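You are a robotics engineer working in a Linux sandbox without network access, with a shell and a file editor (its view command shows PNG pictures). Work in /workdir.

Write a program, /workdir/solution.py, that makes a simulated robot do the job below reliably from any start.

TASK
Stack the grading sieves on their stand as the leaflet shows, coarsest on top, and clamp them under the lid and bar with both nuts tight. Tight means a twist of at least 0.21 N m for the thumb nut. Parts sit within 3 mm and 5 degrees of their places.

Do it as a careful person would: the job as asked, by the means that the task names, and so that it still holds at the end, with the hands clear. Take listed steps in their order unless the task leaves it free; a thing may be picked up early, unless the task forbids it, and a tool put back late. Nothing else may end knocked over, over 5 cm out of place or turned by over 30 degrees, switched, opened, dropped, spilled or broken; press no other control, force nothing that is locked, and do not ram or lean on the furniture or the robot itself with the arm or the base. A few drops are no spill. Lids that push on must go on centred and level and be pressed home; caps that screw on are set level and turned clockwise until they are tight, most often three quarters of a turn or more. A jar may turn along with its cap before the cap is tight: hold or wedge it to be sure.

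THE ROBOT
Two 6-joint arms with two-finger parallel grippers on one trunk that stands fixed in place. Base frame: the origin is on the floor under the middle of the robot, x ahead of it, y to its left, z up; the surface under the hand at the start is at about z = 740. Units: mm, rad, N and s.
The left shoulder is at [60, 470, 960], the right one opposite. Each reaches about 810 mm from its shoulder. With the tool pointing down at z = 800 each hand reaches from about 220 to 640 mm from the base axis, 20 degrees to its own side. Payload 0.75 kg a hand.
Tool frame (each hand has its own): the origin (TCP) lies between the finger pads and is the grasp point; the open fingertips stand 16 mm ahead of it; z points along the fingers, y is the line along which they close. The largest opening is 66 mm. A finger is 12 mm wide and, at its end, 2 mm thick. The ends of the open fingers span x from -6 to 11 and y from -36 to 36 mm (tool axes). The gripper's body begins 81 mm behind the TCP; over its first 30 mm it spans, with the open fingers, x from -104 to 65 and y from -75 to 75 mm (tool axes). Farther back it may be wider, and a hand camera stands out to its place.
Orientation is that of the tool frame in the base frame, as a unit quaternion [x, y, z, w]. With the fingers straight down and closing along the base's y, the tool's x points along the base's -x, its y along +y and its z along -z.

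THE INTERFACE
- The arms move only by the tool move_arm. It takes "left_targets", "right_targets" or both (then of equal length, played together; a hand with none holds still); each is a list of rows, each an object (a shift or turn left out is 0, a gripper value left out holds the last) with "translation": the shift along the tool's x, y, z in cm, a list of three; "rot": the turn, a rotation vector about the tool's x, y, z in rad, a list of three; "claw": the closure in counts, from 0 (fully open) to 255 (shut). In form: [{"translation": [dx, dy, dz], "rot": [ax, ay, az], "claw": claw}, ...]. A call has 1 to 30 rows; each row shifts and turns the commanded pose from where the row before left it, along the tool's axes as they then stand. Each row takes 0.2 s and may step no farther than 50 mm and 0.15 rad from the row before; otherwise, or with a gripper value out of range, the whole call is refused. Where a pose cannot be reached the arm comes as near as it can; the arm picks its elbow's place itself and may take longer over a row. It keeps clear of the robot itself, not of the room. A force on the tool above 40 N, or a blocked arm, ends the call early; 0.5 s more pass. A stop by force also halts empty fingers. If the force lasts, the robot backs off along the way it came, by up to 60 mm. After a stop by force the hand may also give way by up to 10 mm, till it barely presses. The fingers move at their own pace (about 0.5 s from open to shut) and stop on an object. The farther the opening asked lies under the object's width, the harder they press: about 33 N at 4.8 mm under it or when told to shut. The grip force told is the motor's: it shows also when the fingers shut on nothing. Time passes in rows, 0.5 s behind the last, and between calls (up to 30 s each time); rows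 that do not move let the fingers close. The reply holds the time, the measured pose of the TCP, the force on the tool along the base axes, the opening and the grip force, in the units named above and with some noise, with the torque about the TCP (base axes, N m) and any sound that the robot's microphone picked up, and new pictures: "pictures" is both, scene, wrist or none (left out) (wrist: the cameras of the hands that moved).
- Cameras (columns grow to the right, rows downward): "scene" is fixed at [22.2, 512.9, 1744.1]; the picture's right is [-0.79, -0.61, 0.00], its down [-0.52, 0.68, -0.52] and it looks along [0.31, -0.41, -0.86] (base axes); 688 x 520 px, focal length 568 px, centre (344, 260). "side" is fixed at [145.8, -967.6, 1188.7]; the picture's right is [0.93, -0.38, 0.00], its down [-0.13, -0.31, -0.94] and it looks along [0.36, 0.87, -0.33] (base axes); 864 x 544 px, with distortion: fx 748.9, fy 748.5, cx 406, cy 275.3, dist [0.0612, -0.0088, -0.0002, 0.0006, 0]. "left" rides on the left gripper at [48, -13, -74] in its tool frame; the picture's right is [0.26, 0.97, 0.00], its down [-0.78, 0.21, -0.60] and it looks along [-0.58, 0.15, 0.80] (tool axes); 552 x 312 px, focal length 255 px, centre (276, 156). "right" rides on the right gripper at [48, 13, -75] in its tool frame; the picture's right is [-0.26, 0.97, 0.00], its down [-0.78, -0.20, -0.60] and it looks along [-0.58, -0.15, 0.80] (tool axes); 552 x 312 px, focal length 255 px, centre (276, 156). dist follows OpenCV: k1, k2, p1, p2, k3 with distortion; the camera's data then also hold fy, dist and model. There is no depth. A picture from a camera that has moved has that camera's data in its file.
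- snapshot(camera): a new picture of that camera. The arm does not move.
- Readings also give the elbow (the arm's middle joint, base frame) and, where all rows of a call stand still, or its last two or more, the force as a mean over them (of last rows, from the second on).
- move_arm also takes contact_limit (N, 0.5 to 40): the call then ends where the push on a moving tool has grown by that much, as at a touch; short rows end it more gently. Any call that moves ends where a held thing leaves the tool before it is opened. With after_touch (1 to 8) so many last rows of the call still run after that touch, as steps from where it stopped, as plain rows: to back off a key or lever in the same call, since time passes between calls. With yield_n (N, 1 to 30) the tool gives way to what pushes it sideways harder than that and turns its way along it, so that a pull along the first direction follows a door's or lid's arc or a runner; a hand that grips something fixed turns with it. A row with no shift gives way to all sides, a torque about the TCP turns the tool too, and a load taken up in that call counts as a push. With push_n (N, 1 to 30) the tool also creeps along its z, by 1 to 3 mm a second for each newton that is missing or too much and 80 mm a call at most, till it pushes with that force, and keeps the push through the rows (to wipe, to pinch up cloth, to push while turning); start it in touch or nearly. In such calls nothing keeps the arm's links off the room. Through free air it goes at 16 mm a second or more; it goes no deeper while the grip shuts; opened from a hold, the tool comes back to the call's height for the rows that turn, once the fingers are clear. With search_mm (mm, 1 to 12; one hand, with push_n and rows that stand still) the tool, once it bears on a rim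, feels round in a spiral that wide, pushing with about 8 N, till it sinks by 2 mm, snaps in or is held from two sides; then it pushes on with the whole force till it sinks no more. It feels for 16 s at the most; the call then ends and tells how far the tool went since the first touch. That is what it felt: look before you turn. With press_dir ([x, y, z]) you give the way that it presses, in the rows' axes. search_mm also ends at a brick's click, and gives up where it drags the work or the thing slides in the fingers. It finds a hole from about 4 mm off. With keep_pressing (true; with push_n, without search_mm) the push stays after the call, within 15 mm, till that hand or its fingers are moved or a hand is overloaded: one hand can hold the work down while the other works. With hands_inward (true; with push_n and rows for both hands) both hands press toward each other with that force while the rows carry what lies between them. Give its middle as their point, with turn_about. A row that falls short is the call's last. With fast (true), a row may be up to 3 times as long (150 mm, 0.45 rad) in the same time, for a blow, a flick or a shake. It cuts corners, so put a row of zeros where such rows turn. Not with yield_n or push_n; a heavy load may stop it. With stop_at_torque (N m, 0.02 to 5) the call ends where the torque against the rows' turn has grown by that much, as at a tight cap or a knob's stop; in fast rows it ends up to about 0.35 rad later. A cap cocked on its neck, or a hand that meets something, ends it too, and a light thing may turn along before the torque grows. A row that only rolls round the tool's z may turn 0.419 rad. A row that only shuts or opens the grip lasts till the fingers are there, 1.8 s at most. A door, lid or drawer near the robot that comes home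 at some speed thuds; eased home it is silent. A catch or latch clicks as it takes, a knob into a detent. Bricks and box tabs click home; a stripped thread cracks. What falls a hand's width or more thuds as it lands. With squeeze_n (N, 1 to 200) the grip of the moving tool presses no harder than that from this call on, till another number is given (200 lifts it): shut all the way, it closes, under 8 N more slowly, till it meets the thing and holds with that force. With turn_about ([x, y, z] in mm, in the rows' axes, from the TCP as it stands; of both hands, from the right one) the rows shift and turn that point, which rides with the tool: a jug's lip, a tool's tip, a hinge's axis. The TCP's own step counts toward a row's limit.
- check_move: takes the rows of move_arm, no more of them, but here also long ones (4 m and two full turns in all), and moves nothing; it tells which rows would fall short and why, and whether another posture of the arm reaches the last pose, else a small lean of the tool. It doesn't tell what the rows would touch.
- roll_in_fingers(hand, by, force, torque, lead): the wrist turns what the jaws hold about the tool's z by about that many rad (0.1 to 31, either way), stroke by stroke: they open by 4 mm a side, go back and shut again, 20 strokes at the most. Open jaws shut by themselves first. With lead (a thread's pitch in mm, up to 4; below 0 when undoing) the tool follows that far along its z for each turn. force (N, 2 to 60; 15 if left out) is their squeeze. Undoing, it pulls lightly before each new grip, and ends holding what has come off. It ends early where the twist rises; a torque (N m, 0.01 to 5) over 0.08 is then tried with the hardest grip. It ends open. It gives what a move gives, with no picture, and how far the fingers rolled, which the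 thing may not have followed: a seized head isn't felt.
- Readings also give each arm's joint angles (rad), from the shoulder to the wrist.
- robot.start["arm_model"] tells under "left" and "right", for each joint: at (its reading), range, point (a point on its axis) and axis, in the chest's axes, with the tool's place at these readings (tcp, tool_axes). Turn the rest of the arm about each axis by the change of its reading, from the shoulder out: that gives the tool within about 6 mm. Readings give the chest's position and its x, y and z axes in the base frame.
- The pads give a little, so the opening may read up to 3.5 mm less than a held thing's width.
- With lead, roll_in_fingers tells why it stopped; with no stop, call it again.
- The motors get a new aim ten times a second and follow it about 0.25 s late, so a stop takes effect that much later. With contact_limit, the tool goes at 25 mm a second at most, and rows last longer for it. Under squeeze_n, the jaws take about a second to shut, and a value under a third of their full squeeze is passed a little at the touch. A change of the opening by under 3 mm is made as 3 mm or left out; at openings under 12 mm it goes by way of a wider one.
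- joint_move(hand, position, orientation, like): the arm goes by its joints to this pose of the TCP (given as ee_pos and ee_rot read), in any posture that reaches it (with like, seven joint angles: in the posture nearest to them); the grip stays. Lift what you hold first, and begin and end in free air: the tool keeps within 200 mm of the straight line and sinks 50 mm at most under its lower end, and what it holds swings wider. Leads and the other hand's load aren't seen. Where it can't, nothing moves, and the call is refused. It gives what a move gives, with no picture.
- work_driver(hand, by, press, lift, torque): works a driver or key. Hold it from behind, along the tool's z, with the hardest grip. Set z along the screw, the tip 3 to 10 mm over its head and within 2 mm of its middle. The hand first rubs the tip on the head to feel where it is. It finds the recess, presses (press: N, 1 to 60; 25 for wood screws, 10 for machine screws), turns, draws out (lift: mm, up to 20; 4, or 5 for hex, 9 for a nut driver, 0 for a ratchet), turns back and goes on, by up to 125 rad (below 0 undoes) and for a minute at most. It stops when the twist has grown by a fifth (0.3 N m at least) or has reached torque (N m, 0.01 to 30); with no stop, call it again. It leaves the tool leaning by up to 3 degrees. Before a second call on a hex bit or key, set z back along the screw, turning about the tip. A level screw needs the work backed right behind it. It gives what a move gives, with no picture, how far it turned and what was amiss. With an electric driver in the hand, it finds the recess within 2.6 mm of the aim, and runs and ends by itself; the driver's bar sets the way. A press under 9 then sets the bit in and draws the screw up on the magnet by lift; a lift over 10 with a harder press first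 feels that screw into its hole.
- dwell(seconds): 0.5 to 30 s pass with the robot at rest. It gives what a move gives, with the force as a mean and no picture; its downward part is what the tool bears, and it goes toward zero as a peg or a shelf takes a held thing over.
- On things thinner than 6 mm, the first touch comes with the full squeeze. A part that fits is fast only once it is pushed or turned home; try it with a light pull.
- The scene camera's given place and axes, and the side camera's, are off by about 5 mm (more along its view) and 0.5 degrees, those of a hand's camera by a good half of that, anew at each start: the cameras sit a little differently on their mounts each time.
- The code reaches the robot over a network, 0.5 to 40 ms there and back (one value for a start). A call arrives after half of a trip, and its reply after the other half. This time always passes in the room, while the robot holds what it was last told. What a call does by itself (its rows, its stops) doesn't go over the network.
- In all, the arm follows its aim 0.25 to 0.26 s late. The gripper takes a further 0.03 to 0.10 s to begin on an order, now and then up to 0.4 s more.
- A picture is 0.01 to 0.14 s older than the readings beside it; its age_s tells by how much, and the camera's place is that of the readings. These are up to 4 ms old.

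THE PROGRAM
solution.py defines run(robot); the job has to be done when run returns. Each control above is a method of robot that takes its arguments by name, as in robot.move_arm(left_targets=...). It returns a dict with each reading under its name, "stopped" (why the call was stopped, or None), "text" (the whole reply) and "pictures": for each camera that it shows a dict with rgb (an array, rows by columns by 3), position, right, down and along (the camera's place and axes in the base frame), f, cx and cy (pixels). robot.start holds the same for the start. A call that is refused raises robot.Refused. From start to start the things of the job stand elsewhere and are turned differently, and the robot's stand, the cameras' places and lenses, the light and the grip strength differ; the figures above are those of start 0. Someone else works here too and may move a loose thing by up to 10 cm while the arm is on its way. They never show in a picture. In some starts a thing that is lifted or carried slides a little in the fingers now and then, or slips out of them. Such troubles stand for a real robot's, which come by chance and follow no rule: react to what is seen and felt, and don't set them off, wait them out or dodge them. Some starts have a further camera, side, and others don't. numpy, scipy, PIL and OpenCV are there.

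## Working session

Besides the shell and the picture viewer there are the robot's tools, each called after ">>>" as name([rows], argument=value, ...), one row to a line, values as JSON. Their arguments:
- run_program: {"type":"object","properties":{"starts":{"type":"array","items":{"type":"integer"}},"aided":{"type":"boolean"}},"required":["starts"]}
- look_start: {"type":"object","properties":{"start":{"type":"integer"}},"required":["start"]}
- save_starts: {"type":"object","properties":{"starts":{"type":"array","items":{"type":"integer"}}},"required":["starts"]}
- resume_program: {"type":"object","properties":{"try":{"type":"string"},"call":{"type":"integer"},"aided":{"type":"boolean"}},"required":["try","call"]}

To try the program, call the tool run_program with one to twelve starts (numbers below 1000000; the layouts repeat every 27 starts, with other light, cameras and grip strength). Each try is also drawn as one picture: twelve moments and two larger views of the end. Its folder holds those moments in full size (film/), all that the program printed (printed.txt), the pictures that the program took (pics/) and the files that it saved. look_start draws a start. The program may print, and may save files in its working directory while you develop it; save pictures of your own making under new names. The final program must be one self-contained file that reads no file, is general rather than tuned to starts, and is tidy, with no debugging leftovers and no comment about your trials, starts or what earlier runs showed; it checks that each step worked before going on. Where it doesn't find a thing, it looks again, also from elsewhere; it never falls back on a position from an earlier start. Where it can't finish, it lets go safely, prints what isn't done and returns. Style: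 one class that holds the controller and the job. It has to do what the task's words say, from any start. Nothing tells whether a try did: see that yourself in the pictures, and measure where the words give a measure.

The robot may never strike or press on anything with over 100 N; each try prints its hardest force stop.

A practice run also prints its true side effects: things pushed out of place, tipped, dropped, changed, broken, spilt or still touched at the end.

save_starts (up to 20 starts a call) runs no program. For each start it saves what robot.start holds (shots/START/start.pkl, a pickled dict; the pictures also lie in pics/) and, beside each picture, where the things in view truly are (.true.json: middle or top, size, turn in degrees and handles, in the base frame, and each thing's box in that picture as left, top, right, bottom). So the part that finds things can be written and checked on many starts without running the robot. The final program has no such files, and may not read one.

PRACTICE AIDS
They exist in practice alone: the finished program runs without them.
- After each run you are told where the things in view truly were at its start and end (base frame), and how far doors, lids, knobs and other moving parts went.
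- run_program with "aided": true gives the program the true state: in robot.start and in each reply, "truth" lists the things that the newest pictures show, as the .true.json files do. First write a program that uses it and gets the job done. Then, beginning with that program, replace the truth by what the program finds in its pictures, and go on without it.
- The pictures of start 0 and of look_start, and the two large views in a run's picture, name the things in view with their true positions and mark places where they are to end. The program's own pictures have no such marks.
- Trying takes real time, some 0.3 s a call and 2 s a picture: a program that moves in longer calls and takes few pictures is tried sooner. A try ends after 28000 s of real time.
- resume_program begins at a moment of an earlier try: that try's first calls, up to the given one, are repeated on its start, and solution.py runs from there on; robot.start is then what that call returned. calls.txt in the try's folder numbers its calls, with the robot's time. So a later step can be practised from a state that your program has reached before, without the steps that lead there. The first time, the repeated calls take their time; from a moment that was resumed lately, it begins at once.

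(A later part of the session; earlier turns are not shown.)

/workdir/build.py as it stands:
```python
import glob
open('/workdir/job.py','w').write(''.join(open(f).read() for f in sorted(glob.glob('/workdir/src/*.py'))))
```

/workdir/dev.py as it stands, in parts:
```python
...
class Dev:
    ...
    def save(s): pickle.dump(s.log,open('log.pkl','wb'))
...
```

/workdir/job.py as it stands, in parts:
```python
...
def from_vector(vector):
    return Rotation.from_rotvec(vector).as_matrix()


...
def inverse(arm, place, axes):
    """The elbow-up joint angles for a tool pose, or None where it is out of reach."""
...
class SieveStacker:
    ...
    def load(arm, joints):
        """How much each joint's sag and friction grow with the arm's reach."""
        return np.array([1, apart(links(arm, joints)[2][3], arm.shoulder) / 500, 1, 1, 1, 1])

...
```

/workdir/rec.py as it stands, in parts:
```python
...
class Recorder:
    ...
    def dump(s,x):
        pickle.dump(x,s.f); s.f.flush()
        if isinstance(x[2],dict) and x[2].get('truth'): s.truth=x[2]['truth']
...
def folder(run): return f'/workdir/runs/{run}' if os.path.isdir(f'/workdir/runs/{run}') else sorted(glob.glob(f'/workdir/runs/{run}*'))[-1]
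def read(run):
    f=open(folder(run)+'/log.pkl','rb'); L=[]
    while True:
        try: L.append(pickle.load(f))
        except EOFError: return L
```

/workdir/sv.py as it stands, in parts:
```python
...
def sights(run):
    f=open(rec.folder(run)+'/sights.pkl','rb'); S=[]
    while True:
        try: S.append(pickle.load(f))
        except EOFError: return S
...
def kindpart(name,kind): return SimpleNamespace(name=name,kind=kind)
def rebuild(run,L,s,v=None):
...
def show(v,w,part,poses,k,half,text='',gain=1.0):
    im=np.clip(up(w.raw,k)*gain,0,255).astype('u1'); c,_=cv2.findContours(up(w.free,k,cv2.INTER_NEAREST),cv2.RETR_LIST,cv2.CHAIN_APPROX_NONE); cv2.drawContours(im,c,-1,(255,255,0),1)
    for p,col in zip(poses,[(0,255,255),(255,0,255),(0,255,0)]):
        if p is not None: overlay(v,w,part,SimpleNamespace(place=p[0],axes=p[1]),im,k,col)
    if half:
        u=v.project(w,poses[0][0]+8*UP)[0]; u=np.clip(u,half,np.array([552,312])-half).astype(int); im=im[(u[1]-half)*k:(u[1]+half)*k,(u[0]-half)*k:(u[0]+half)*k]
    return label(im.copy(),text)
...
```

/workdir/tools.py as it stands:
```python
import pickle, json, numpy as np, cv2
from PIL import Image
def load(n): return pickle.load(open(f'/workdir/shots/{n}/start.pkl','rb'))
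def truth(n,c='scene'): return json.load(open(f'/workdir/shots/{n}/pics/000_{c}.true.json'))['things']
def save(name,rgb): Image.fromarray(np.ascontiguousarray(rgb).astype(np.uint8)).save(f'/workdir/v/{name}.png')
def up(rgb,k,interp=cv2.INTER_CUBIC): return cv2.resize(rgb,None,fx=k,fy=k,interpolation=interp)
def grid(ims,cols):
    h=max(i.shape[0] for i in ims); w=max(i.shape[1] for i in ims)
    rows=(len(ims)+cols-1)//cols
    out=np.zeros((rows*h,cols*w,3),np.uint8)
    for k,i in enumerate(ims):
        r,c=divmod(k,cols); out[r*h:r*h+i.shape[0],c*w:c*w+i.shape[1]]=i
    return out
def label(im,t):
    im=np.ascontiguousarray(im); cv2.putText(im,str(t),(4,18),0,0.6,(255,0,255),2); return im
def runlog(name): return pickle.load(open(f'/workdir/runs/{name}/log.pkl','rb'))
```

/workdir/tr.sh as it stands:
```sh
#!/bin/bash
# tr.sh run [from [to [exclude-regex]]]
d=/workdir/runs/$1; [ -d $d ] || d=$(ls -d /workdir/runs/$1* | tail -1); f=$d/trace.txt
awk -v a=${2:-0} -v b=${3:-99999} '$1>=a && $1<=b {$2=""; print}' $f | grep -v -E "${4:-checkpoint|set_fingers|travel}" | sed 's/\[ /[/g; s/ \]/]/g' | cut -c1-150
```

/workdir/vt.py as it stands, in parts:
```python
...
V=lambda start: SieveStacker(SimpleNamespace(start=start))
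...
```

```bash
cd /workdir && ./tr.sh 022_start18 170 190 'checkpoint' | cut -c1-150; python - <<'E'
import rec,numpy as np
L=rec.read('022_start18')
for n in (183,184,185):
    r=L[n][2]; print(n,L[n][0],{k:(len(v) if isinstance(v,list) else v) for k,v in L[n][1].items()},r['left_ee_pos'],r['left_joint angles'],r['left_ft_force'],r['left_elbow'])
for t in L[184][2]['truth']: print(t['name'],t['centre'],t.get('yaw'),t.get('tilt'))
E
./tr.sh 022_start18 250 300 'checkpoint|travel|set_f|settle' | cut -c1-130 | head -50
```

```text
170  see_stand left
171  set_fingers left 66 -> 65.80
172  travel left [288. 287.1 990.4] miss [48.8 -9.3 39.6]
173  sight stand NONE
173  hunt stand NONE
173  find stand
174  set_fingers left 66 -> 65.80
175  travel left [309.1 273.7 973.8] miss [27.7 4.1 56.2]
176  locate stand [427.3 215. 740.] -> False
178  travel left [353.7 271.7 997.9] miss [-16.9 6.2 32.1]
179  locate stand [427.3 215. 740.] -> False
181  travel left [373.7 145. 993.6] miss [-36.8 132.9 36.4]
182  locate stand [427.3 215. 740.] -> False
184  STOPPED stopped in row 11 (left hand): the arm was blocked (hand on something outside); the commanded pose is now the measured one
184  !! travel RuntimeError('the left arm met something on its way')
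184  recover
185  set_fingers left 66 -> 65.80
185  find_stack
185  find stand
187  travel left [300.3 406. 1040.3] miss [1.2 -0.7 -0.3]
189  travel left [470.8 384.1 1041.1] miss [-0. -1.5 -1.1]
183 move_arm {'left_targets': 30} [450.9, 154.5, 1149.2] [0.777, 0.478, 0.0, 1.892, 0.255, -1.82, 0.059] [-5.7, 6.0, 3.6] [196.0, 336.0, 1198.8]
184 move_arm {'left_targets': 14} [451.9, 191.8, 1010.9] [0.661, 0.262, 0.0, 2.356, 0.112, -1.234, 0.803] [-5.7, 3.7, 2.8] [167.0, 387.0, 1233.8]
185 move_arm {'left_targets': 2, 'squeeze_n': 200} [452.2, 191.7, 1011.2] [0.661, 0.262, 0.0, 2.356, 0.112, -1.234, 0.803] [-4.6, 3.1, 2.7] [167.0, 387.0, 1233.8]
sieve stand [399.0, 210.0, 854.0] -45.0 0
catch pan [370.0, 66.0, 754.0] -101.0 0
grading sieve [469.0, 564.0, 762.0] -88.0 0
grading sieve [453.0, -295.0, 762.0] 26.0 0
grading sieve [618.0, 666.0, 760.0] -148.0 8
grading sieve [603.0, -60.0, 762.0] 71.0 0
grading sieve [380.0, 425.0, 762.0] 59.0 0
grading sieve [608.0, 432.0, 762.0] -88.0 0
sieve lid [560.0, -247.0, 760.0] -63.0 0
clamp bar [428.0, -84.0, 753.0] -60.0 0
thumb nut [470.0, 376.0, 756.0] 178.0 0
thumb nut [529.0, 377.0, 756.0] 80.0 0
leaflet [803.0, 149.0, 873.0] -88.0 0
parts board [506.0, 497.0, 744.0] -88.0 0
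parts board [497.0, -154.0, 747.0] -91.0 0
256  sight pan [405.6 210.6 760.6] d[-0.1 0.3 0.4] t0.7 y-59.7 m0.70 s0.28 err[5.5 0.6 0.1] T1/-4.0
256  sight pan [405.5 210.6 760.6] d[-0.2 0.3 0.4] t0.5 y-59.7 m0.72 s0.28 err[5.4 0.6 0.1] T1/-4.0
256  held [4.1 47.7 28.4] [-0. -1.1 0.3] w 2.2
256  misfit pan 3.1 [-0.3 0.1 0.]
258  sight pan [405.3 208.9 766.8] d[-0.1 -0.2 -0.2] t0.4 y-60.2 m0.71 s0.28 err[5.2 1. 0.3] T0/-5.0
258  sight pan [405.2 209. 766.5] d[-0.1 -0.1 -0.4] t0.2 y-60.2 m0.72 s0.28 err[5.2 1.1 -0.] T0/-5.0
258  held [4. 47.5 28.5] [0.2 -1. 0.3] w 2.2
265  sight pan [405.1 210.5 760.6] d[-0.1 0.5 0.3] t0.7 y-59.3 m0.73 s0.28 err[6. 1.6 0.1] T1/-3.0
265  sight pan [405.1 210.6 760.5] d[-0.1 0.6 0.2] t0.6 y-59.3 m0.74 s0.28 err[6. 1.6 0.] T1/-3.0
265  held [4.4 47.7 28.2] [-0.1 -0.6 0.3] w 2.2
265  misfit pan 3.2 [-0.4 0. 0.]
267  sight pan [406.4 211.5 766.8] d[-0. -0.4 -0.4] t0.4 y-60.0 m0.71 s0.28 err[4.4 1.6 -0.7] T0/-4.0
267  sight pan [406.4 211.6 766.5] d[-0. -0.3 -0.6] t0.3 y-60.0 m0.69 s0.27 err[4.4 1.6 -1.] T0/-4.0
267  held [4.1 47.5 28.5] [0.3 -0.6 0.3] w 2.2
273  sight pan NONE
273  sight pan [408.4 212.9 762.9] d[0.4 1.1 2.4] t3.2 y-59.8 m0.75 s0.27 err[5.6 0.5 0.4] T4/-4.0
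273  held [4.9 48.4 26.2] [-2.3 0. 0.3] w 2.4
273  misfit pan 7.6 [-0.9 -0.5 0.]
275  sight pan NONE
275  sight pan [402.7 209. 764.1] d[-0.6 -1. -2.2] t2.2 y-60.2 m0.64 s0.25 err[5.1 0.3 0.6] T2/-5.0
275  held [4.3 47.5 28.4] [0.2 0. 0.3] w 2.2
283  sight pan [404.9 210.8 761.3] d[0. 0.3 0.2] t0.9 y-59.7 m0.74 s0.28 err[5.7 0.8 0.8] T1/-4.0
283  sight pan [405. 210.9 761.1] d[0.1 0.4 -0.] t0.9 y-59.7 m0.74 s0.28 err[5.8 0.8 0.6] T1/-4.0
283  held [4.6 47.7 28.2] [-0. 0.2 0.3] w 2.2
283  misfit pan 3.9 [-0.5 -0. 0.]
285  sight pan [405.9 209.2 763.9] d[-0.2 -0.1 -0.2] t0.1 y-59.8 m0.69 s0.27 err[5. 1.2 0.4] T0/-4.0
285  sight pan [405.9 209.2 763.9] d[-0.2 -0. -0.2] t0.2 y-59.8 m0.72 s0.28 err[4.9 1.2 0.4] T0/-4.0
285  held [4.6 47.5 28.4] [0.2 0.3 0.3] w 2.2
291  sight pan NONE
291  sight pan [413. 204.7 764.1] d[1. -0.5 1.7] t5.3 y-59.9 m0.77 s0.30 err[4.9 0.4 -0.5] T5/-4.0
291  held [3.6 48.1 26.7] [-1.6 -3.1 0.3] w 2.2
291  misfit pan 10.4 [-0.8 0.6 0.]
293  sight pan [404.6 213.5 766.7] d[-0. -0.8 -0.6] t0.8 y-60.0 m0.51 s0.20 err[5.6 0.7 1.2] T1/-5.0
293  sight pan [404.4 213.7 765.4] d[-0.2 -0.5 -1.9] t1.6 y-60.0 m0.77 s0.31 err[5.7 1. -0.1] T1/-5.0
293  held [3.2 47.7 28.5] [0.2 -2.8 0.3] w 2.2
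297  sight pan NONE
297  sight pan [406.4 214.7 763.2] d[0. 1.4 2.4] t3.7 y-60.1 m0.67 s0.24 err[5.9 0.9 -0.3] T4/-4.0
297  held [4.5 48.5 26.2] [-2.3 0.1 0.2] w 2.4
297  misfit pan 8.2 [-0.5 -0.9 0.]
298  !! nest RuntimeError('the pan does not go into its seat')
298  recover
300  set_aside
300  set_down [366. 64. 740.]
```

```bash
cd /workdir && ./tr.sh 022_start18 150 170 'checkpoint' | cut -c1-150; python - <<'E'
import rec,numpy as np
L=rec.read('022_start18')
for n in range(160,188):
    r=L[n][2]; print(n,L[n][0][:4],len(L[n][1].get('left_targets',[])),np.int32(r['left_ee_pos']),np.round(r['left_joint angles'],2).tolist(),np.int32(r['left_ft_force']), 'dt%.1f'%(r['t']-L[n-1][2]['t']), [l[:150] for l in r['text'].split('\n') if 'short' in l or 'could' in l or 'reach' in l])
E
```

```text
150  travel right [569.4 -245.2 821.2] miss [1. -2.7 3.3]
151  sight lid [568.6 -245.4 794.7] d[-0. 0. 0.] t0.1 y0.1 m1.00 s0.42 err[9.6 0.6 -0.8] T1/-63.0
151  sight lid [568.6 -245.4 794.7] d[-0. 0. 0.1] t0.1 y0.1 m1.00 s0.42 err[9.6 0.6 -0.8] T1/-63.0
151  held [4.9 -0.2 26.1] [0.3 9.7 0.1] w 26.6
152  settle True 0 miss [2.4 -2.2 1.] [-0.2 -0.4 -0.] F [0.1 1.1 1.4]
153  let_go
154  set_fingers right 52.00 -> 51.70
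156  sight lid [568.1 -245.8 747.] d[-0.5 0.3 -1.] t0.1 y-0.1 m1.00 s0.64 err[8.1 1.2 -0.5] T0/-63.0
156  sight lid [568.2 -245.9 747.] d[-0.5 0.3 -0.4] t0.3 y-0.1 m1.00 s0.65 err[8.1 1.2 -0.5] T0/-63.0
156  see_stand left
157  travel right [300.5 -405.2 1039.8] miss [1. -0.1 0.2]
158  set_fingers left 66 -> 66.00
160  travel left [455.9 231.8 1030.4] miss [0.5 -1. -0.4]
161  sight stand [550.5 174.1 739.9] d[-0.2 0.3 0.1] t0.7 y3.2 m0.87 s0.85 err[7.8 1.7 0.4] T0/3.0
161  pull
162  set_fingers left 52 -> 51.90
163  travel left [436. 197.4 816.2] miss [1.2 2.4 -0.2]
164  settle True 1 miss [-0.4 -1.1 1.1] [0. -0. -0.1] F [-4.2 3.5 3.9]
165  settle True 0 miss [0.1 -0.7 0.3] [0.1 -0. -0.1] F [-4.8 4.5 3.9]
166  set_fingers left 0 -> 6.40
169  set_fingers left 52 -> 51.70
170  see_stand left
160 move 7 [ 451  235 1030] [0.56, 0.36, 0.0, 1.18, -0.04, 1.63, 0.04] [-8  5 -4] dt1.9 []
161 move 1 [ 452  234 1030] [0.56, 0.36, 0.0, 1.17, -0.04, 1.63, 0.04] [-9  5 -6] dt0.8 []
162 move 2 [ 452  234 1030] [0.56, 0.36, 0.0, 1.17, -0.04, 1.63, 0.04] [-7  4 -3] dt1.6 []
163 move 22 [425 189 810] [0.64, 0.51, 0.0, 2.34, -0.04, -0.77, 0.05] [-4  3  4] dt5.0 []
164 move 1 [435 185 810] [0.64, 0.52, 0.0, 2.3, -0.04, -0.75, 0.04] [-4  3  3] dt0.8 []
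165 move 4 [472 159 810] [0.64, 0.58, 0.0, 2.13, -0.04, -0.64, 0.04] [-4  4  3] dt1.3 []
166 move 2 [471 159 810] [0.64, 0.58, 0.0, 2.13, -0.04, -0.63, 0.04] [-4  3  4] dt1.4 []
167 move 24 [353 227 811] [0.68, 0.44, 0.0, 2.63, -0.03, -1.0, 0.04] [15 -6 -5] dt5.3 []
168 move 1 [352 228 811] [0.68, 0.44, 0.0, 2.63, -0.03, -1.01, 0.04] [-3  0  0] dt0.8 []
169 move 2 [352 228 811] [0.67, 0.44, 0.0, 2.63, -0.04, -1.0, 0.04] [0 0 0] dt1.1 []
170 move 5 [311 259 810] [0.68, 0.44, 0.0, 2.8, -0.03, -1.17, 0.04] [ 4 -2  2] dt1.5 []
171 move 2 [310 259 810] [0.68, 0.44, 0.0, 2.8, -0.03, -1.17, 0.04] [ 3 -3  2] dt1.2 []
172 move 22 [284 285 985] [0.69, -0.7, 0.0, 2.78, -0.21, -0.01, 0.22] [ 2 -1 -4] dt2.7 ["left hand out of reach, approached as far as the arm can: row 7 (row 7: the arm can't take that pose from this posture; short by 27.0 mm and 0.017 rad"]
173 move 1 [283 286 986] [0.69, -0.7, 0.0, 2.78, -0.21, -0.0, 0.22] [ 3 -1 -5] dt0.8 []
174 move 2 [283 286 986] [0.69, -0.7, 0.0, 2.78, -0.21, -0.0, 0.22] [ 2 -1 -5] dt1.0 []
175 move 18 [302 263 968] [0.75, 0.28, 0.0, 2.92, 0.07, -1.81, -0.0] [-3  1  5] dt1.9 ['left hand out of reach, approached as far as the arm can: row 6 (row 6: joint 5 at its end (1 is at the shoulder); short by 4.0 mm and 0.052 rad)']
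176 move 1 [302 262 968] [0.75, 0.28, 0.0, 2.92, 0.06, -1.82, -0.0] [-2  1  7] dt0.7 []
177 move 30 [ 341  206 1050] [0.77, 0.24, 0.0, 2.62, 0.03, -1.82, -0.07] [-2  3  2] dt2.4 ['left hand out of reach, approached as far as the arm can: row 4 (row 4: joint 5 at its end (1 is at the shoulder); short by 23.0 mm and 0.122 rad)']
178 move 9 [347 259 994] [0.91, -0.14, 0.0, 2.75, 0.6, -1.06, 0.08] [-4  2  0] dt2.3 []
179 move 1 [347 258 994] [0.91, -0.13, 0.0, 2.75, 0.6, -1.06, 0.08] [-5  4  0] dt0.7 []
180 move 30 [ 364  130 1043] [0.76, 0.45, 0.0, 2.3, -0.18, -1.82, 0.06] [-3  2  4] dt3.4 ['left hand out of reach, approached as far as the arm can: row 9 (row 9: joint 5 at its end (1 is at the shoulder); short by 3.0 mm and 0.105 rad)']
181 move 5 [362 134 988] [0.67, 0.42, 0.0, 2.4, -0.39, -1.58, -0.06] [  1 -13   9] dt1.5 []
182 move 1 [362 134 986] [0.67, 0.42, 0.0, 2.4, -0.39, -1.58, -0.06] [  1 -11   9] dt0.8 []
183 move 30 [ 450  154 1149] [0.78, 0.48, 0.0, 1.89, 0.26, -1.82, 0.06] [-5  6  3] dt3.4 ['left hand out of reach, approached as far as the arm can: row 9 (row 9: joint 5 at its end (1 is at the shoulder); short by 10.0 mm and 0.087 rad)']
184 move 14 [ 451  191 1010] [0.66, 0.26, 0.0, 2.36, 0.11, -1.23, 0.8] [-5  3  2] dt2.5 []
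185 move 2 [ 452  191 1011] [0.66, 0.26, 0.0, 2.36, 0.11, -1.23, 0.8] [-4  3  2] dt1.0 []
186 join 0 [ 452  191 1009] [0.66, 0.26, 0.0, 2.36, 0.11, -1.23, 0.8] [0 0 3] dt0.7 []
187 move 23 [ 295  410 1040] [0.22, -0.26, 0.0, 1.93, 0.04, 1.66, 0.5] [0 0 3] dt5.2 []
```

```bash
cd /workdir && python - <<'E'
import rec,numpy as np,os,job
for run in sorted(os.listdir('runs')):
    if run[:3] not in('020','021','022'): continue
    L=rec.read(run); Q=[]
    for n,(nm,k,r) in enumerate(L):
        if isinstance(r,dict):
            Q+= [r['left_joint angles'],r['right_joint angles']]
            for l in r.get('text','').split('\n'):
                if 'out of reach' in l and not (run=='022_start18' and n>172): print(run,n,l[:260])
        else: print(run,n,'REFUSED',r[:100])
    Q=np.array(Q)
    if run[:3]=='022': print(run,Q.min(0).round(2).tolist(),Q.max(0).round(2).tolist())
L=rec.read('022_start18'); print(L[172][2]['text'][:500]); print([j['range'] for j in L[0][2]['arm_model']['left']['joints']] if 'joints' in L[0][2]['arm_model']['left'] else L[0][2]['arm_model']['left'].keys())
from scipy.spatial.transform import Rotation as R
r=L[171][2]; p=np.array(r['left_ee_pos']); A=R.from_quat(r['left_ee_rot']).as_matrix()
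arm=job.SimpleNamespace(sign=-1,shoulder=np.array([60,470,960.]))
for row in L[172][1]['left_targets'][:12]:
    p=p+A@np.array(row['translation'])*10; A=A@job.from_vector(row['rot']); q=job.inverse(arm,p,A); print(p.round(),None if q is None else q.round(2).tolist())
E
```

```text
Traceback (most recent call last):
  File "<stdin>", line 7, in <module>
KeyError: 'left_joint angles'
```

```bash
cd /workdir && python - <<'E'
import rec,numpy as np,os,job
for run in sorted(os.listdir('runs')):
    if run[:3] not in('020','021','022'): continue
    L=rec.read(run); Q=[]
    for n,(nm,k,r) in enumerate(L):
        if isinstance(r,dict):
            if 'left_joint angles' in r: Q+= [r['left_joint angles'],r['right_joint angles']]
            for l in r.get('text','').split('\n'):
                if 'out of reach' in l and not (run=='022_start18' and n>172): print(run,n,l[:260])
        else: print(run,n,'REFUSED',r[:100])
    Q=np.array(Q)
    if run[:3]=='022': print(run,Q.min(0).round(2).tolist(),Q.max(0).round(2).tolist())
L=rec.read('022_start18'); print(str(L[0][2]['arm_model']['left'])[:900]); print([k for k in L[172][2]])
from scipy.spatial.transform import Rotation as R
r=L[171][2]; p=np.array(r['left_ee_pos']); A=R.from_quat(r['left_ee_rot']).as_matrix()
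arm=job.SimpleNamespace(sign=-1,shoulder=np.array([60,470,960.]))
for row in L[172][1]['left_targets'][:12]:
    p=p+A@np.array(row['translation'])*10; A=A@job.from_vector(row['rot']); q=job.inverse(arm,p,A); print(p.round(),None if q is None else q.round(2).tolist())
E
```

```text
021_start11 164 left hand out of reach, approached as far as the arm can: row 1 (row 1: the arm can't take that pose from this posture; short by 9.0 mm and 0.052 rad)
021_start11 165 left hand out of reach, approached as far as the arm can: row 1 (row 1: the arm can't take that pose from this posture; short by 8.0 mm and 0.035 rad)
021_start11 166 left hand out of reach, approached as far as the arm can: row 2 (row 2: the arm can't take that pose from this posture; short by 10.0 mm and 0.035 rad)
021_start11 167 left hand out of reach, approached as far as the arm can: row 1 (row 1: the arm can't take that pose from this posture; short by 10.0 mm and 0.035 rad)
021_start11 170 left hand out of reach, approached as far as the arm can: row 10 (row 10: the arm can't take that pose from this posture; short by 16.0 mm and 0.07 rad)
021_start4 81 left hand out of reach, approached as far as the arm can: row 8 (row 8: the arm can't take that pose from this posture; short by 6.0 mm and 0.0 rad)
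021_start4 86 left hand out of reach, approached as far as the arm can: row 8 (row 8: joint 5 at its end (1 is at the shoulder); short by 5.0 mm and 0.035 rad)
021_start4 88 left hand out of reach, approached as far as the arm can: row 1 (row 1: joint 5 at its end (1 is at the shoulder); short by 11.0 mm and 0.07 rad)
021_start4 91 left hand out of reach, approached as far as the arm can: row 8 (row 8: joint 5 at its end (1 is at the shoulder); short by 5.0 mm and 0.052 rad)
021_start4 94 left hand out of reach, approached as far as the arm can: row 12 (row 12: joint 2 at its end (1 is at the shoulder); short by 11.0 mm and 0.052 rad)
021_start4 97 left hand out of reach, approached as far as the arm can: row 10 (row 10: the arm would meet the robot's body; short by 12.0 mm and 0.052 rad)
021_start4 98 left hand out of reach, approached as far as the arm can: row 7 (row 7: the arm would meet the robot's body; short by 30.0 mm and 0.087 rad)
021_start4 100 left hand out of reach, approached as far as the arm can: row 1 (row 1: the arm would meet the robot's body; short by 19.0 mm and 0.122 rad)
021_start4 104 left hand out of reach, approached as far as the arm can: row 12 (row 12: joint 2 at its end (1 is at the shoulder); short by 14.0 mm and 0.087 rad)
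021_start4 107 left hand out of reach, approached as far as the arm can: row 10 (row 10: joint 5 at its end (1 is at the shoulder); short by 8.0 mm and 0.052 rad)
021_start4 108 left hand out of reach, approached as far as the arm can: row 2 (row 2: joint 5 at its end (1 is at the shoulder); short by 23.0 mm and 0.14 rad)
021_start4 110 left hand out of reach, approached as far as the arm can: row 1 (row 1: joint 5 at its end (1 is at the shoulder); short by 19.0 mm and 0.105 rad)
021_start4 112 left hand out of reach, approached as far as the arm can: row 6 (row 6: joint 2 at its end (1 is at the shoulder); short by 5.0 mm and 0.017 rad)
021_start4 113 left hand out of reach, approached as far as the arm can: row 1 (row 1: joint 2 at its end (1 is at the shoulder); short by 21.0 mm and 0.087 rad)
021_start4 114 left hand out of reach, approached as far as the arm can: row 1 (row 1: joint 2 at its end (1 is at the shoulder); short by 19.0 mm and 0.052 rad)
021_start4 116 left hand out of reach, approached as far as the arm can: row 4 (row 4: joint 5 at its end (1 is at the shoulder); short by 13.0 mm and 0.052 rad)
021_start4 117 left hand out of reach, approached as far as the arm can: row 1 (row 1: joint 5 at its end (1 is at the shoulder); short by 38.0 mm and 0.122 rad)
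021_start4 118 left hand out of reach, approached as far as the arm can: row 6 (row 6: joint 2 at its end (1 is at the shoulder); short by 37.0 mm and 0.122 rad)
021_start4 120 left hand out of reach, approached as far as the arm can: row 5 (row 5: joint 5 at its end (1 is at the shoulder); short by 14.0 mm and 0.035 rad)
022_start13 [0.07, -0.38, 0.0, 0.59, -0.4, -0.74, -2.88] [1.19, 0.96, 0.0, 2.42, 0.84, 1.83, 2.81]
022_start14 [-0.47, -0.38, 0.0, 0.64, -0.94, -1.04, -2.75] [1.18, 1.09, 0.0, 2.65, 0.94, 1.83, 2.85]
022_start15 [-0.25, -0.38, 0.0, 0.59, -0.69, -1.03, -2.87] [1.2, 1.05, 0.0, 2.61, 0.9, 1.84, 2.78]
022_start16 [-0.58, -0.38, 0.0, 0.72, -0.62, -0.89, -2.79] [1.04, 1.04, 0.0, 2.44, 0.28, 1.82, 2.82]
022_start17 [0.01, -0.39, 0.0, 0.71, -0.31, -1.1, -2.78] [1.24, 0.96, 0.0, 2.62, 0.82, 1.82, 2.89]
022_start18 172 left hand out of reach, approached as far as the arm can: row 7 (row 7: the arm can't take that pose from this posture; short by 27.0 mm and 0.017 rad)
022_start18 [-0.39, -0.7, 0.0, 0.71, -0.46, -1.82, -2.76] [1.22, 1.05, 0.0, 2.92, 0.6, 1.85, 2.92]
022_start19 [-0.0, -0.39, 0.0, 0.71, -0.31, -0.79, -2.82] [1.13, 1.0, 0.0, 2.35, 0.67, 1.82, 2.87]
022_start20 [-0.02, -0.38, 0.0, 0.62, -0.31, -0.83, -2.83] [1.15, 1.18, 0.0, 2.44, 0.8, 1.82, 2.84]
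022_start21 [0.14, -0.38, 0.0, 0.62, -0.42, -0.85, -2.89] [1.19, 0.96, 0.0, 2.42, 0.74, 1.83, 2.87]
022_start22 [-0.08, -0.38, 0.0, 0.65, -0.31, -0.79, -2.88] [1.18, 1.06, 0.0, 2.42, 0.78, 1.82, 2.91]
{'at': [0.5126, 0.12479, 0.0, 1.46014, 0.00105, 1.57219, 0.51121], 'range': [[-3.05433, 3.05433], [-1.81514, 1.22173], [0.0, 0.0], [0.03491, 3.10669], [-3.05433, 3.05433], [-1.8326, 2.19911], [-3.05433, 3.05433]], 'point': [[60.0, 470.0, -48.0], [60.0, 470.0, 0.0], [60.0, 470.0, 0.0], [144.0, 422.7, 290.3], [318.3, 324.6, 287.4], [405.4, 275.6, 286.0], [404.0, 276.3, 181.3]], 'axis': [[0.0, 0.0, -1.0], [0.4904, 0.8715, 0.0], [0.0, 0.0, 0.0], [0.4904, 0.8715, 0.0], [-0.8714, 0.4904, 0.0141], [0.4904, 0.8715, -0.0011], [0.014, -0.0066, 0.9999]], 'slides': [False, False, False, False, False, False, False], 'tcp': [402.7, 276.9, 86.3], 'tool_axes': [[-0.9999, 0.0004, 0.0132], [0.0005, 1.0, 0.0066], [-0.0132, 0.0066, -0.9999]]}
['stopped', 'text', 't', 'left_ee_pos', 'left_ee_rot', 'left_ft_force', 'left_moment', 'left_width', 'left_grip_force', 'left_joint angles', 'left_elbow', 'left hand out of reach, approached as far as the arm can', 'right_ee_pos', 'right_ee_rot', 'right_ft_force', 'right_moment', 'right_width', 'right_grip_force', 'right_joint angles', 'right_elbow', "left joints allow a turn about the tool's z of", 'chest position', 'chest axes', 'truth', 'pictures']
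[314. 254. 815.] [0.69, 0.44, 2.79, -0.03, -1.17, 0.05]
[321. 248. 850.] [0.69, 0.22, 2.78, -0.03, -0.95, 0.06]
[322. 246. 886.] [0.69, 0.0, 2.78, -0.04, -0.72, 0.06]
[317. 251. 922.] [0.69, -0.21, 2.77, -0.05, -0.5, 0.07]
[307. 261. 956.] [0.69, -0.43, 2.76, -0.05, -0.28, 0.06]
[291. 277. 987.] [0.7, -0.64, 2.76, 0.05, -0.06, -0.03]
[ 272.  298. 1012.] [0.7, -0.86, 2.75, -0.14, 0.17, 0.16]
[ 249.  322. 1031.] [0.71, -1.07, 2.75, -0.13, 0.39, 0.15]
[ 249.  322. 1031.] [0.7, -1.07, 2.75, -0.12, 0.39, 0.14]
[ 254.  323. 1028.] [0.69, -0.99, 2.67, -0.1, 0.51, 0.12]
[ 257.  324. 1026.] [0.68, -0.91, 2.59, -0.09, 0.63, 0.1]
[ 260.  325. 1025.] [0.67, -0.83, 2.51, -0.08, 0.76, 0.09]
```

```bash
cd /workdir && ./tr.sh 022_start18 188 256 'checkpoint|travel|set_f|settle|held' | cut -c1-130 | head -40; ./tr.sh 022_start18 300 345 'checkpoint|travel|set_f|settle|held' | grep 'stand\|misfit' | cut -c1-130; grep -h 'misfit pan' runs/022*/trace.txt | cut -c14-60 | tr '\n' ';' | sed 's/  */ /g; s/misfit pan//g'
```

```text
206  locate stand -> True
206  draw_stand
206  mount pan
206  see_support pan plan(left lean 0 strain 1.2)
211  sight stand [406.8 210.8 738.] d[0.2 1.1 -3.1] t0.3 y134.8 m0.64 s0.40 err[7.3 0.6 -1.5] T0/-45.0
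211  take pan plan(left lean 0 strain 1.2)
214  sight pan [378.2 67.5 740.9] d[1.3 0.8 0.9] t0.3 y-150.0 m0.77 s0.52 err[8.2 1.4 1.4] T0/-101.0
214  sight pan [378.1 67.7 741.2] d[1.2 1.1 1.2] t0.9 y-150.0 m0.76 s0.51 err[8.2 1.5 1.7] T0/-101.0
216  sight pan [377.7 67.1 739.3] d[-0.5 -0.4 -0.7] t0.3 y-150.0 m0.81 s0.55 err[7.7 1. -0.2] T0/-101.0
216  sight pan [377.7 67.2 739.3] d[-0.5 -0.3 -1.6] t0.5 y-150.0 m0.84 s0.56 err[7.7 1.1 -0.2] T0/-101.0
216  grasp pan plan(left lean 0 strain 1.2) 45
223  sight pan [383.3 69.8 782.5] d[4.7 2.4 -0.6] t0.3 y-150.1 m0.55 s0.21 err[7.3 0.7 -0.] T0/-94.0
223  bring pan
225  sight pan [345.7 152.4 786.8] d[-0.1 -0.1 0.1] t0.5 y-59.9 m0.69 s0.27 err[5.5 1.4 -0.7] T1/-4.0
225  sight pan [345.6 152.3 787.] d[-0.2 -0.1 0.2] t0.5 y-59.9 m0.67 s0.26 err[5.4 1.3 -0.5] T1/-4.0
227  nest pan [0. 0. 0.]
228  sight pan [406.3 211. 768.2] d[-0. -0. 0.1] t0.6 y-60.0 m0.71 s0.28 err[5.1 1.1 -0.3] T1/-4.0
228  sight pan [406.2 211. 768.4] d[-0.1 -0.1 0.2] t0.6 y-60.0 m0.76 s0.30 err[5.1 1.1 -0.1] T1/-4.0
236  sight pan [405.3 211.4 760.8] d[0.1 0.2 0.7] t0.8 y-59.7 m0.61 s0.24 err[6.1 1.5 0.3] T1/-4.0
236  sight pan [405.2 211.3 761.2] d[-0.1 0. 1.1] t0.9 y-59.7 m0.76 s0.30 err[5.9 1.3 0.7] T1/-4.0
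236  misfit pan 3.9 [-0.5 0.1 0.]
238  sight pan [408.1 210.8 768.] d[-0.1 -0. -0.4] t0.4 y-60.2 m0.65 s0.26 err[5.1 0.8 0.5] T0/-4.0
238  sight pan [408.2 210.8 767.9] d[-0.1 0.1 -0.5] t0.4 y-60.2 m0.72 s0.28 err[5.1 0.9 0.4] T0/-4.0
246  sight pan NONE
246  sight pan [409.5 210.2 762.8] d[0.8 0.5 1.8] t3.7 y-60.0 m0.76 s0.28 err[5.6 1.2 0.3] T4/-4.0
246  misfit pan 7.8 [-1. 0.1 0.]
248  sight pan NONE
248  sight pan [404.3 211. 764.6] d[-0.6 -0.8 -1.8] t1.9 y-60.1 m0.78 s0.31 err[5.7 0.3 1.1] T2/-4.0
256  sight pan [405.6 210.6 760.6] d[-0.1 0.3 0.4] t0.7 y-59.7 m0.70 s0.28 err[5.5 0.6 0.1] T1/-4.0
256  sight pan [405.5 210.6 760.6] d[-0.2 0.3 0.4] t0.5 y-59.7 m0.72 s0.28 err[5.4 0.6 0.1] T1/-4.0
256  misfit pan 3.1 [-0.3 0.1 0.]
307  draw_stand
312  sight stand [406. 210.6 738.4] d[-0.8 -0.1 0.4] t0.4 y135.3 m0.67 s0.43 err[7.7 0.2 -1.1] T0/-45.0
334  misfit pan 5.2 [-1. -0.1 0.]
339  misfit pan 1.8 [-0.1 -0.1 0.]
342  misfit pan 1.6 [0.1 0. 0.]
  -0.4 [0. 0. 0.];  0.5 [ 0.1 -0.1 0. ];  1.6 [0.3 0.1 0. ];  0.8 [ 0. -0.1 0. ];  1.1 [ 0.2 -0.1 0. ];  0.9 [ 0. -0.2 0. ];  1.6 [-0.2 0. 0. ];  0.4 [ 0. -0. 0.];  1.3 [-0.2 0.1 0. ];  0.1 [ 0. -0. 0.];  3.9 [-0.5 0.1 0. ];  7.8 [-1. 0.1 0. ];  3.1 [-0.3 0.1 0. ];  3.2 [-0.4 0. 0. ];  7.6 [-0.9 -0.5 0. ];  3.9 [-0.5 -0. 0. ];  10.4 [-0.8 0.6 0. ];  8.2 [-0.5 -0.9 0. ];  5.2 [-1. -0.1 0. ];  1.8 [-0.1 -0.1 0. ];  1.6 [0.1 0. 0. ];  0.9 [-0.2 -0. 0. ];  0.9 [ 0.1 -0. 0. ];  1.9 [-1. -0.2 0. ];  0.3 [-0. -0. 0.];  1.9 [-0.6 -0.1 0. ];  0.7 [ 0.1 -0. 0. ];  4.5 [-0.5 -0.6 0. ];  0.7 [-0.1 -0.1 0. ];  0.5 [-0. 0. 0.];
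```

```bash
cd /workdir && cat vt.py | head -60; cat > t35.py <<'E'
"collect sight cases into a pickle: python t35.py name-filter out runs..."
from vt import *
import sv,pickle,os
cases=[]
for run in sys.argv[3:]:
    L=rec.read(run); S=sv.sights(run); v=None; seen=set()
    tr=open(rec.folder(run)+'/trace.txt').read().split('\n')
    for s in S:
        if sys.argv[1] in s[1] and s[6][0][2]>(0 if 'stud' in s[1] else 930) and (s[0],s[1]) not in seen:
            seen.add((s[0],s[1]))
            v,w=sv.rebuild(run,L,s,v); w.arm=None
            cases.append(SimpleNamespace(run=run,n=s[0],name=s[1],kind=s[2],view=w,guess=s[6],res=s[7]))
print(len(cases)); pickle.dump(cases,open(sys.argv[2],'wb'))
E
python t35.py studs v/studs.pkl $(ls runs | grep '^02[012]')
```

```text
"vision test bench"
import rec, tools, time, sys
from tools import save, grid, label, up
exec(open('/workdir/build.py').read()); exec(compile(open('/workdir/job.py').read(),'/workdir/job.py','exec')); np.set_printoptions(suppress=True,precision=1,linewidth=200)
V=lambda start: SieveStacker(SimpleNamespace(start=start))
COL=np.array([[40,90,60],[220,180,130],[128,128,128],[150,60,200],[40,80,230],[0,220,0],[240,220,0],[255,130,0],[230,0,0]],'u1')
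def views_of(run):
    L=rec.read(run); v=V(L[0][2]); out=[]
    for n,k,r in L:
        if 'left_width' in r: v.now=r
        for c in r['pictures']:
            if c!='side': w=v.develop(r,c); w.name=c; out.append(w)
    T={(t['name'],tuple(t['centre'])):t for n,k,r in L for t in r.get('truth',[])}
    return v,out,list(T.values())
def overlay(v,view,part,pose,im,k,col=(255,0,255)):
    for t,o in outlines(part,pose.axes.T@(view.eye-pose.place)):
        for u in (v.project(view,o[:,0]@pose.axes.T+pose.place)[0]+.5)*k-.5:
            if abs(u).max()<5000: cv2.circle(im,tuple(int(round(a)) for a in u),0 if k<2 else 1,col,-1)
HALF=dict(sieve=14.5,pan=14.5,lid=12.5,bar=5,nut=8,stand=114.5)
def error(T,part):
    if part.place is None: return None
    c=part.place+HALF[part.kind]*(part.axes[:,2] if part.kind!='stand' else UP)
    T=[t for t in T if t['name'].split()[-1]==part.kind]
    if not T: return None
    t=min(T,key=lambda t:apart(t['centre'],c)); return c-t['centre'],t
def roomimage(v):
    r=v.room; im=np.zeros(r.inside.shape+(3,),'u1'); im[r.inside>0]=(40,90,60); im[r.on_board>0]=(220,180,130); im[r.taken]//=2; im[...,2]=np.where(r.height>0,(r.height-740).clip(0,255),im[...,2]); im[r.walls<0]=(90,0,0)
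    cells=np.dstack([GRID_X,GRID_Y])
    for p in v.things(): im[prism_gap(cells,footprint(p))[...,0]<0]=COL[LABELS.index(p.name)] if p.kind=='sieve' else (255,255,255) if p.kind!='nut' else (255,0,255)
    return im[::-1,::-1]Traceback (most recent call last):
  File "/workdir/t35.py", line 6, in <module>
    L=rec.read(run); S=sv.sights(run); v=None; seen=set()
                       ~~~~~~~~~^^^^^
  File "/workdir/sv.py", line 5, in sights
    f=open(rec.folder(run)+'/sights.pkl','rb'); S=[]
FileNotFoundError: [Errno 2] No such file or directory: '/workdir/runs/021_start3/sights.pkl'
```

```bash
cd /workdir && sed -i "s|    L=rec.read(run); S=sv.sights(run)|    if not os.path.exists(rec.folder(run)+'/sights.pkl'): continue\n    L=rec.read(run); S=sv.sights(run)|" t35.py && python t35.py studs v/studs.pkl $(ls runs | grep '^02[012]') && python t35.py nut v/nuts.pkl $(ls runs | grep '^022') && ls -la v/*.pkl | grep -v room; nproc; free -g | head -2
cat > t36.py <<'E'
from vt import *
import pickle,sv
C=pickle.load(open('v/studs.pkl','rb')); v=V(tools.load(0)); ims=[]
for c in C[::2][:16]:
    w=c.view; im=sv.show(v,w,sv.kindpart('studs','studs'),[c.guess,c.res],1,0,'%s %d'%(c.run[4:],c.n)); ims.append(im)
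save('a',grid(ims,4))
E
python t36.py
```

```text
28
270
-rw-r--r-- 1 agent agent 791391388 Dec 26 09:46 v/nuts.pkl
-rw-r--r-- 1 agent agent   7033195 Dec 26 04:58 v/state_014_start27.pkl
-rw-r--r-- 1 agent agent   7030890 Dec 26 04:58 v/state_014_start28.pkl
-rw-r--r-- 1 agent agent   7031473 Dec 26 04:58 v/state_014_start29.pkl
-rw-r--r-- 1 agent agent   7033271 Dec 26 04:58 v/state_014_start30.pkl
-rw-r--r-- 1 agent agent   7031971 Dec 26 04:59 v/state_014_start31.pkl
-rw-r--r-- 1 agent agent   7031318 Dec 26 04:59 v/state_014_start32.pkl
-rw-r--r-- 1 agent agent   7032053 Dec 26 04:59 v/state_014_start33.pkl
-rw-r--r-- 1 agent agent   7031339 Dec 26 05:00 v/state_014_start34.pkl
-rw-r--r-- 1 agent agent   7033201 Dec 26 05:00 v/state_014_start35.pkl
-rw-r--r-- 1 agent agent   7026143 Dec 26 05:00 v/state_014_start36.pkl
-rw-r--r-- 1 agent agent   7026216 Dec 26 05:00 v/state_014_start37.pkl
-rw-r--r-- 1 agent agent   7034355 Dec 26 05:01 v/state_014_start39.pkl
-rw-r--r-- 1 agent agent  82069211 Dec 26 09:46 v/studs.pkl
2
               total        used        free      shared  buff/cache   available
Mem:               3           0           1           0           2           3
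```

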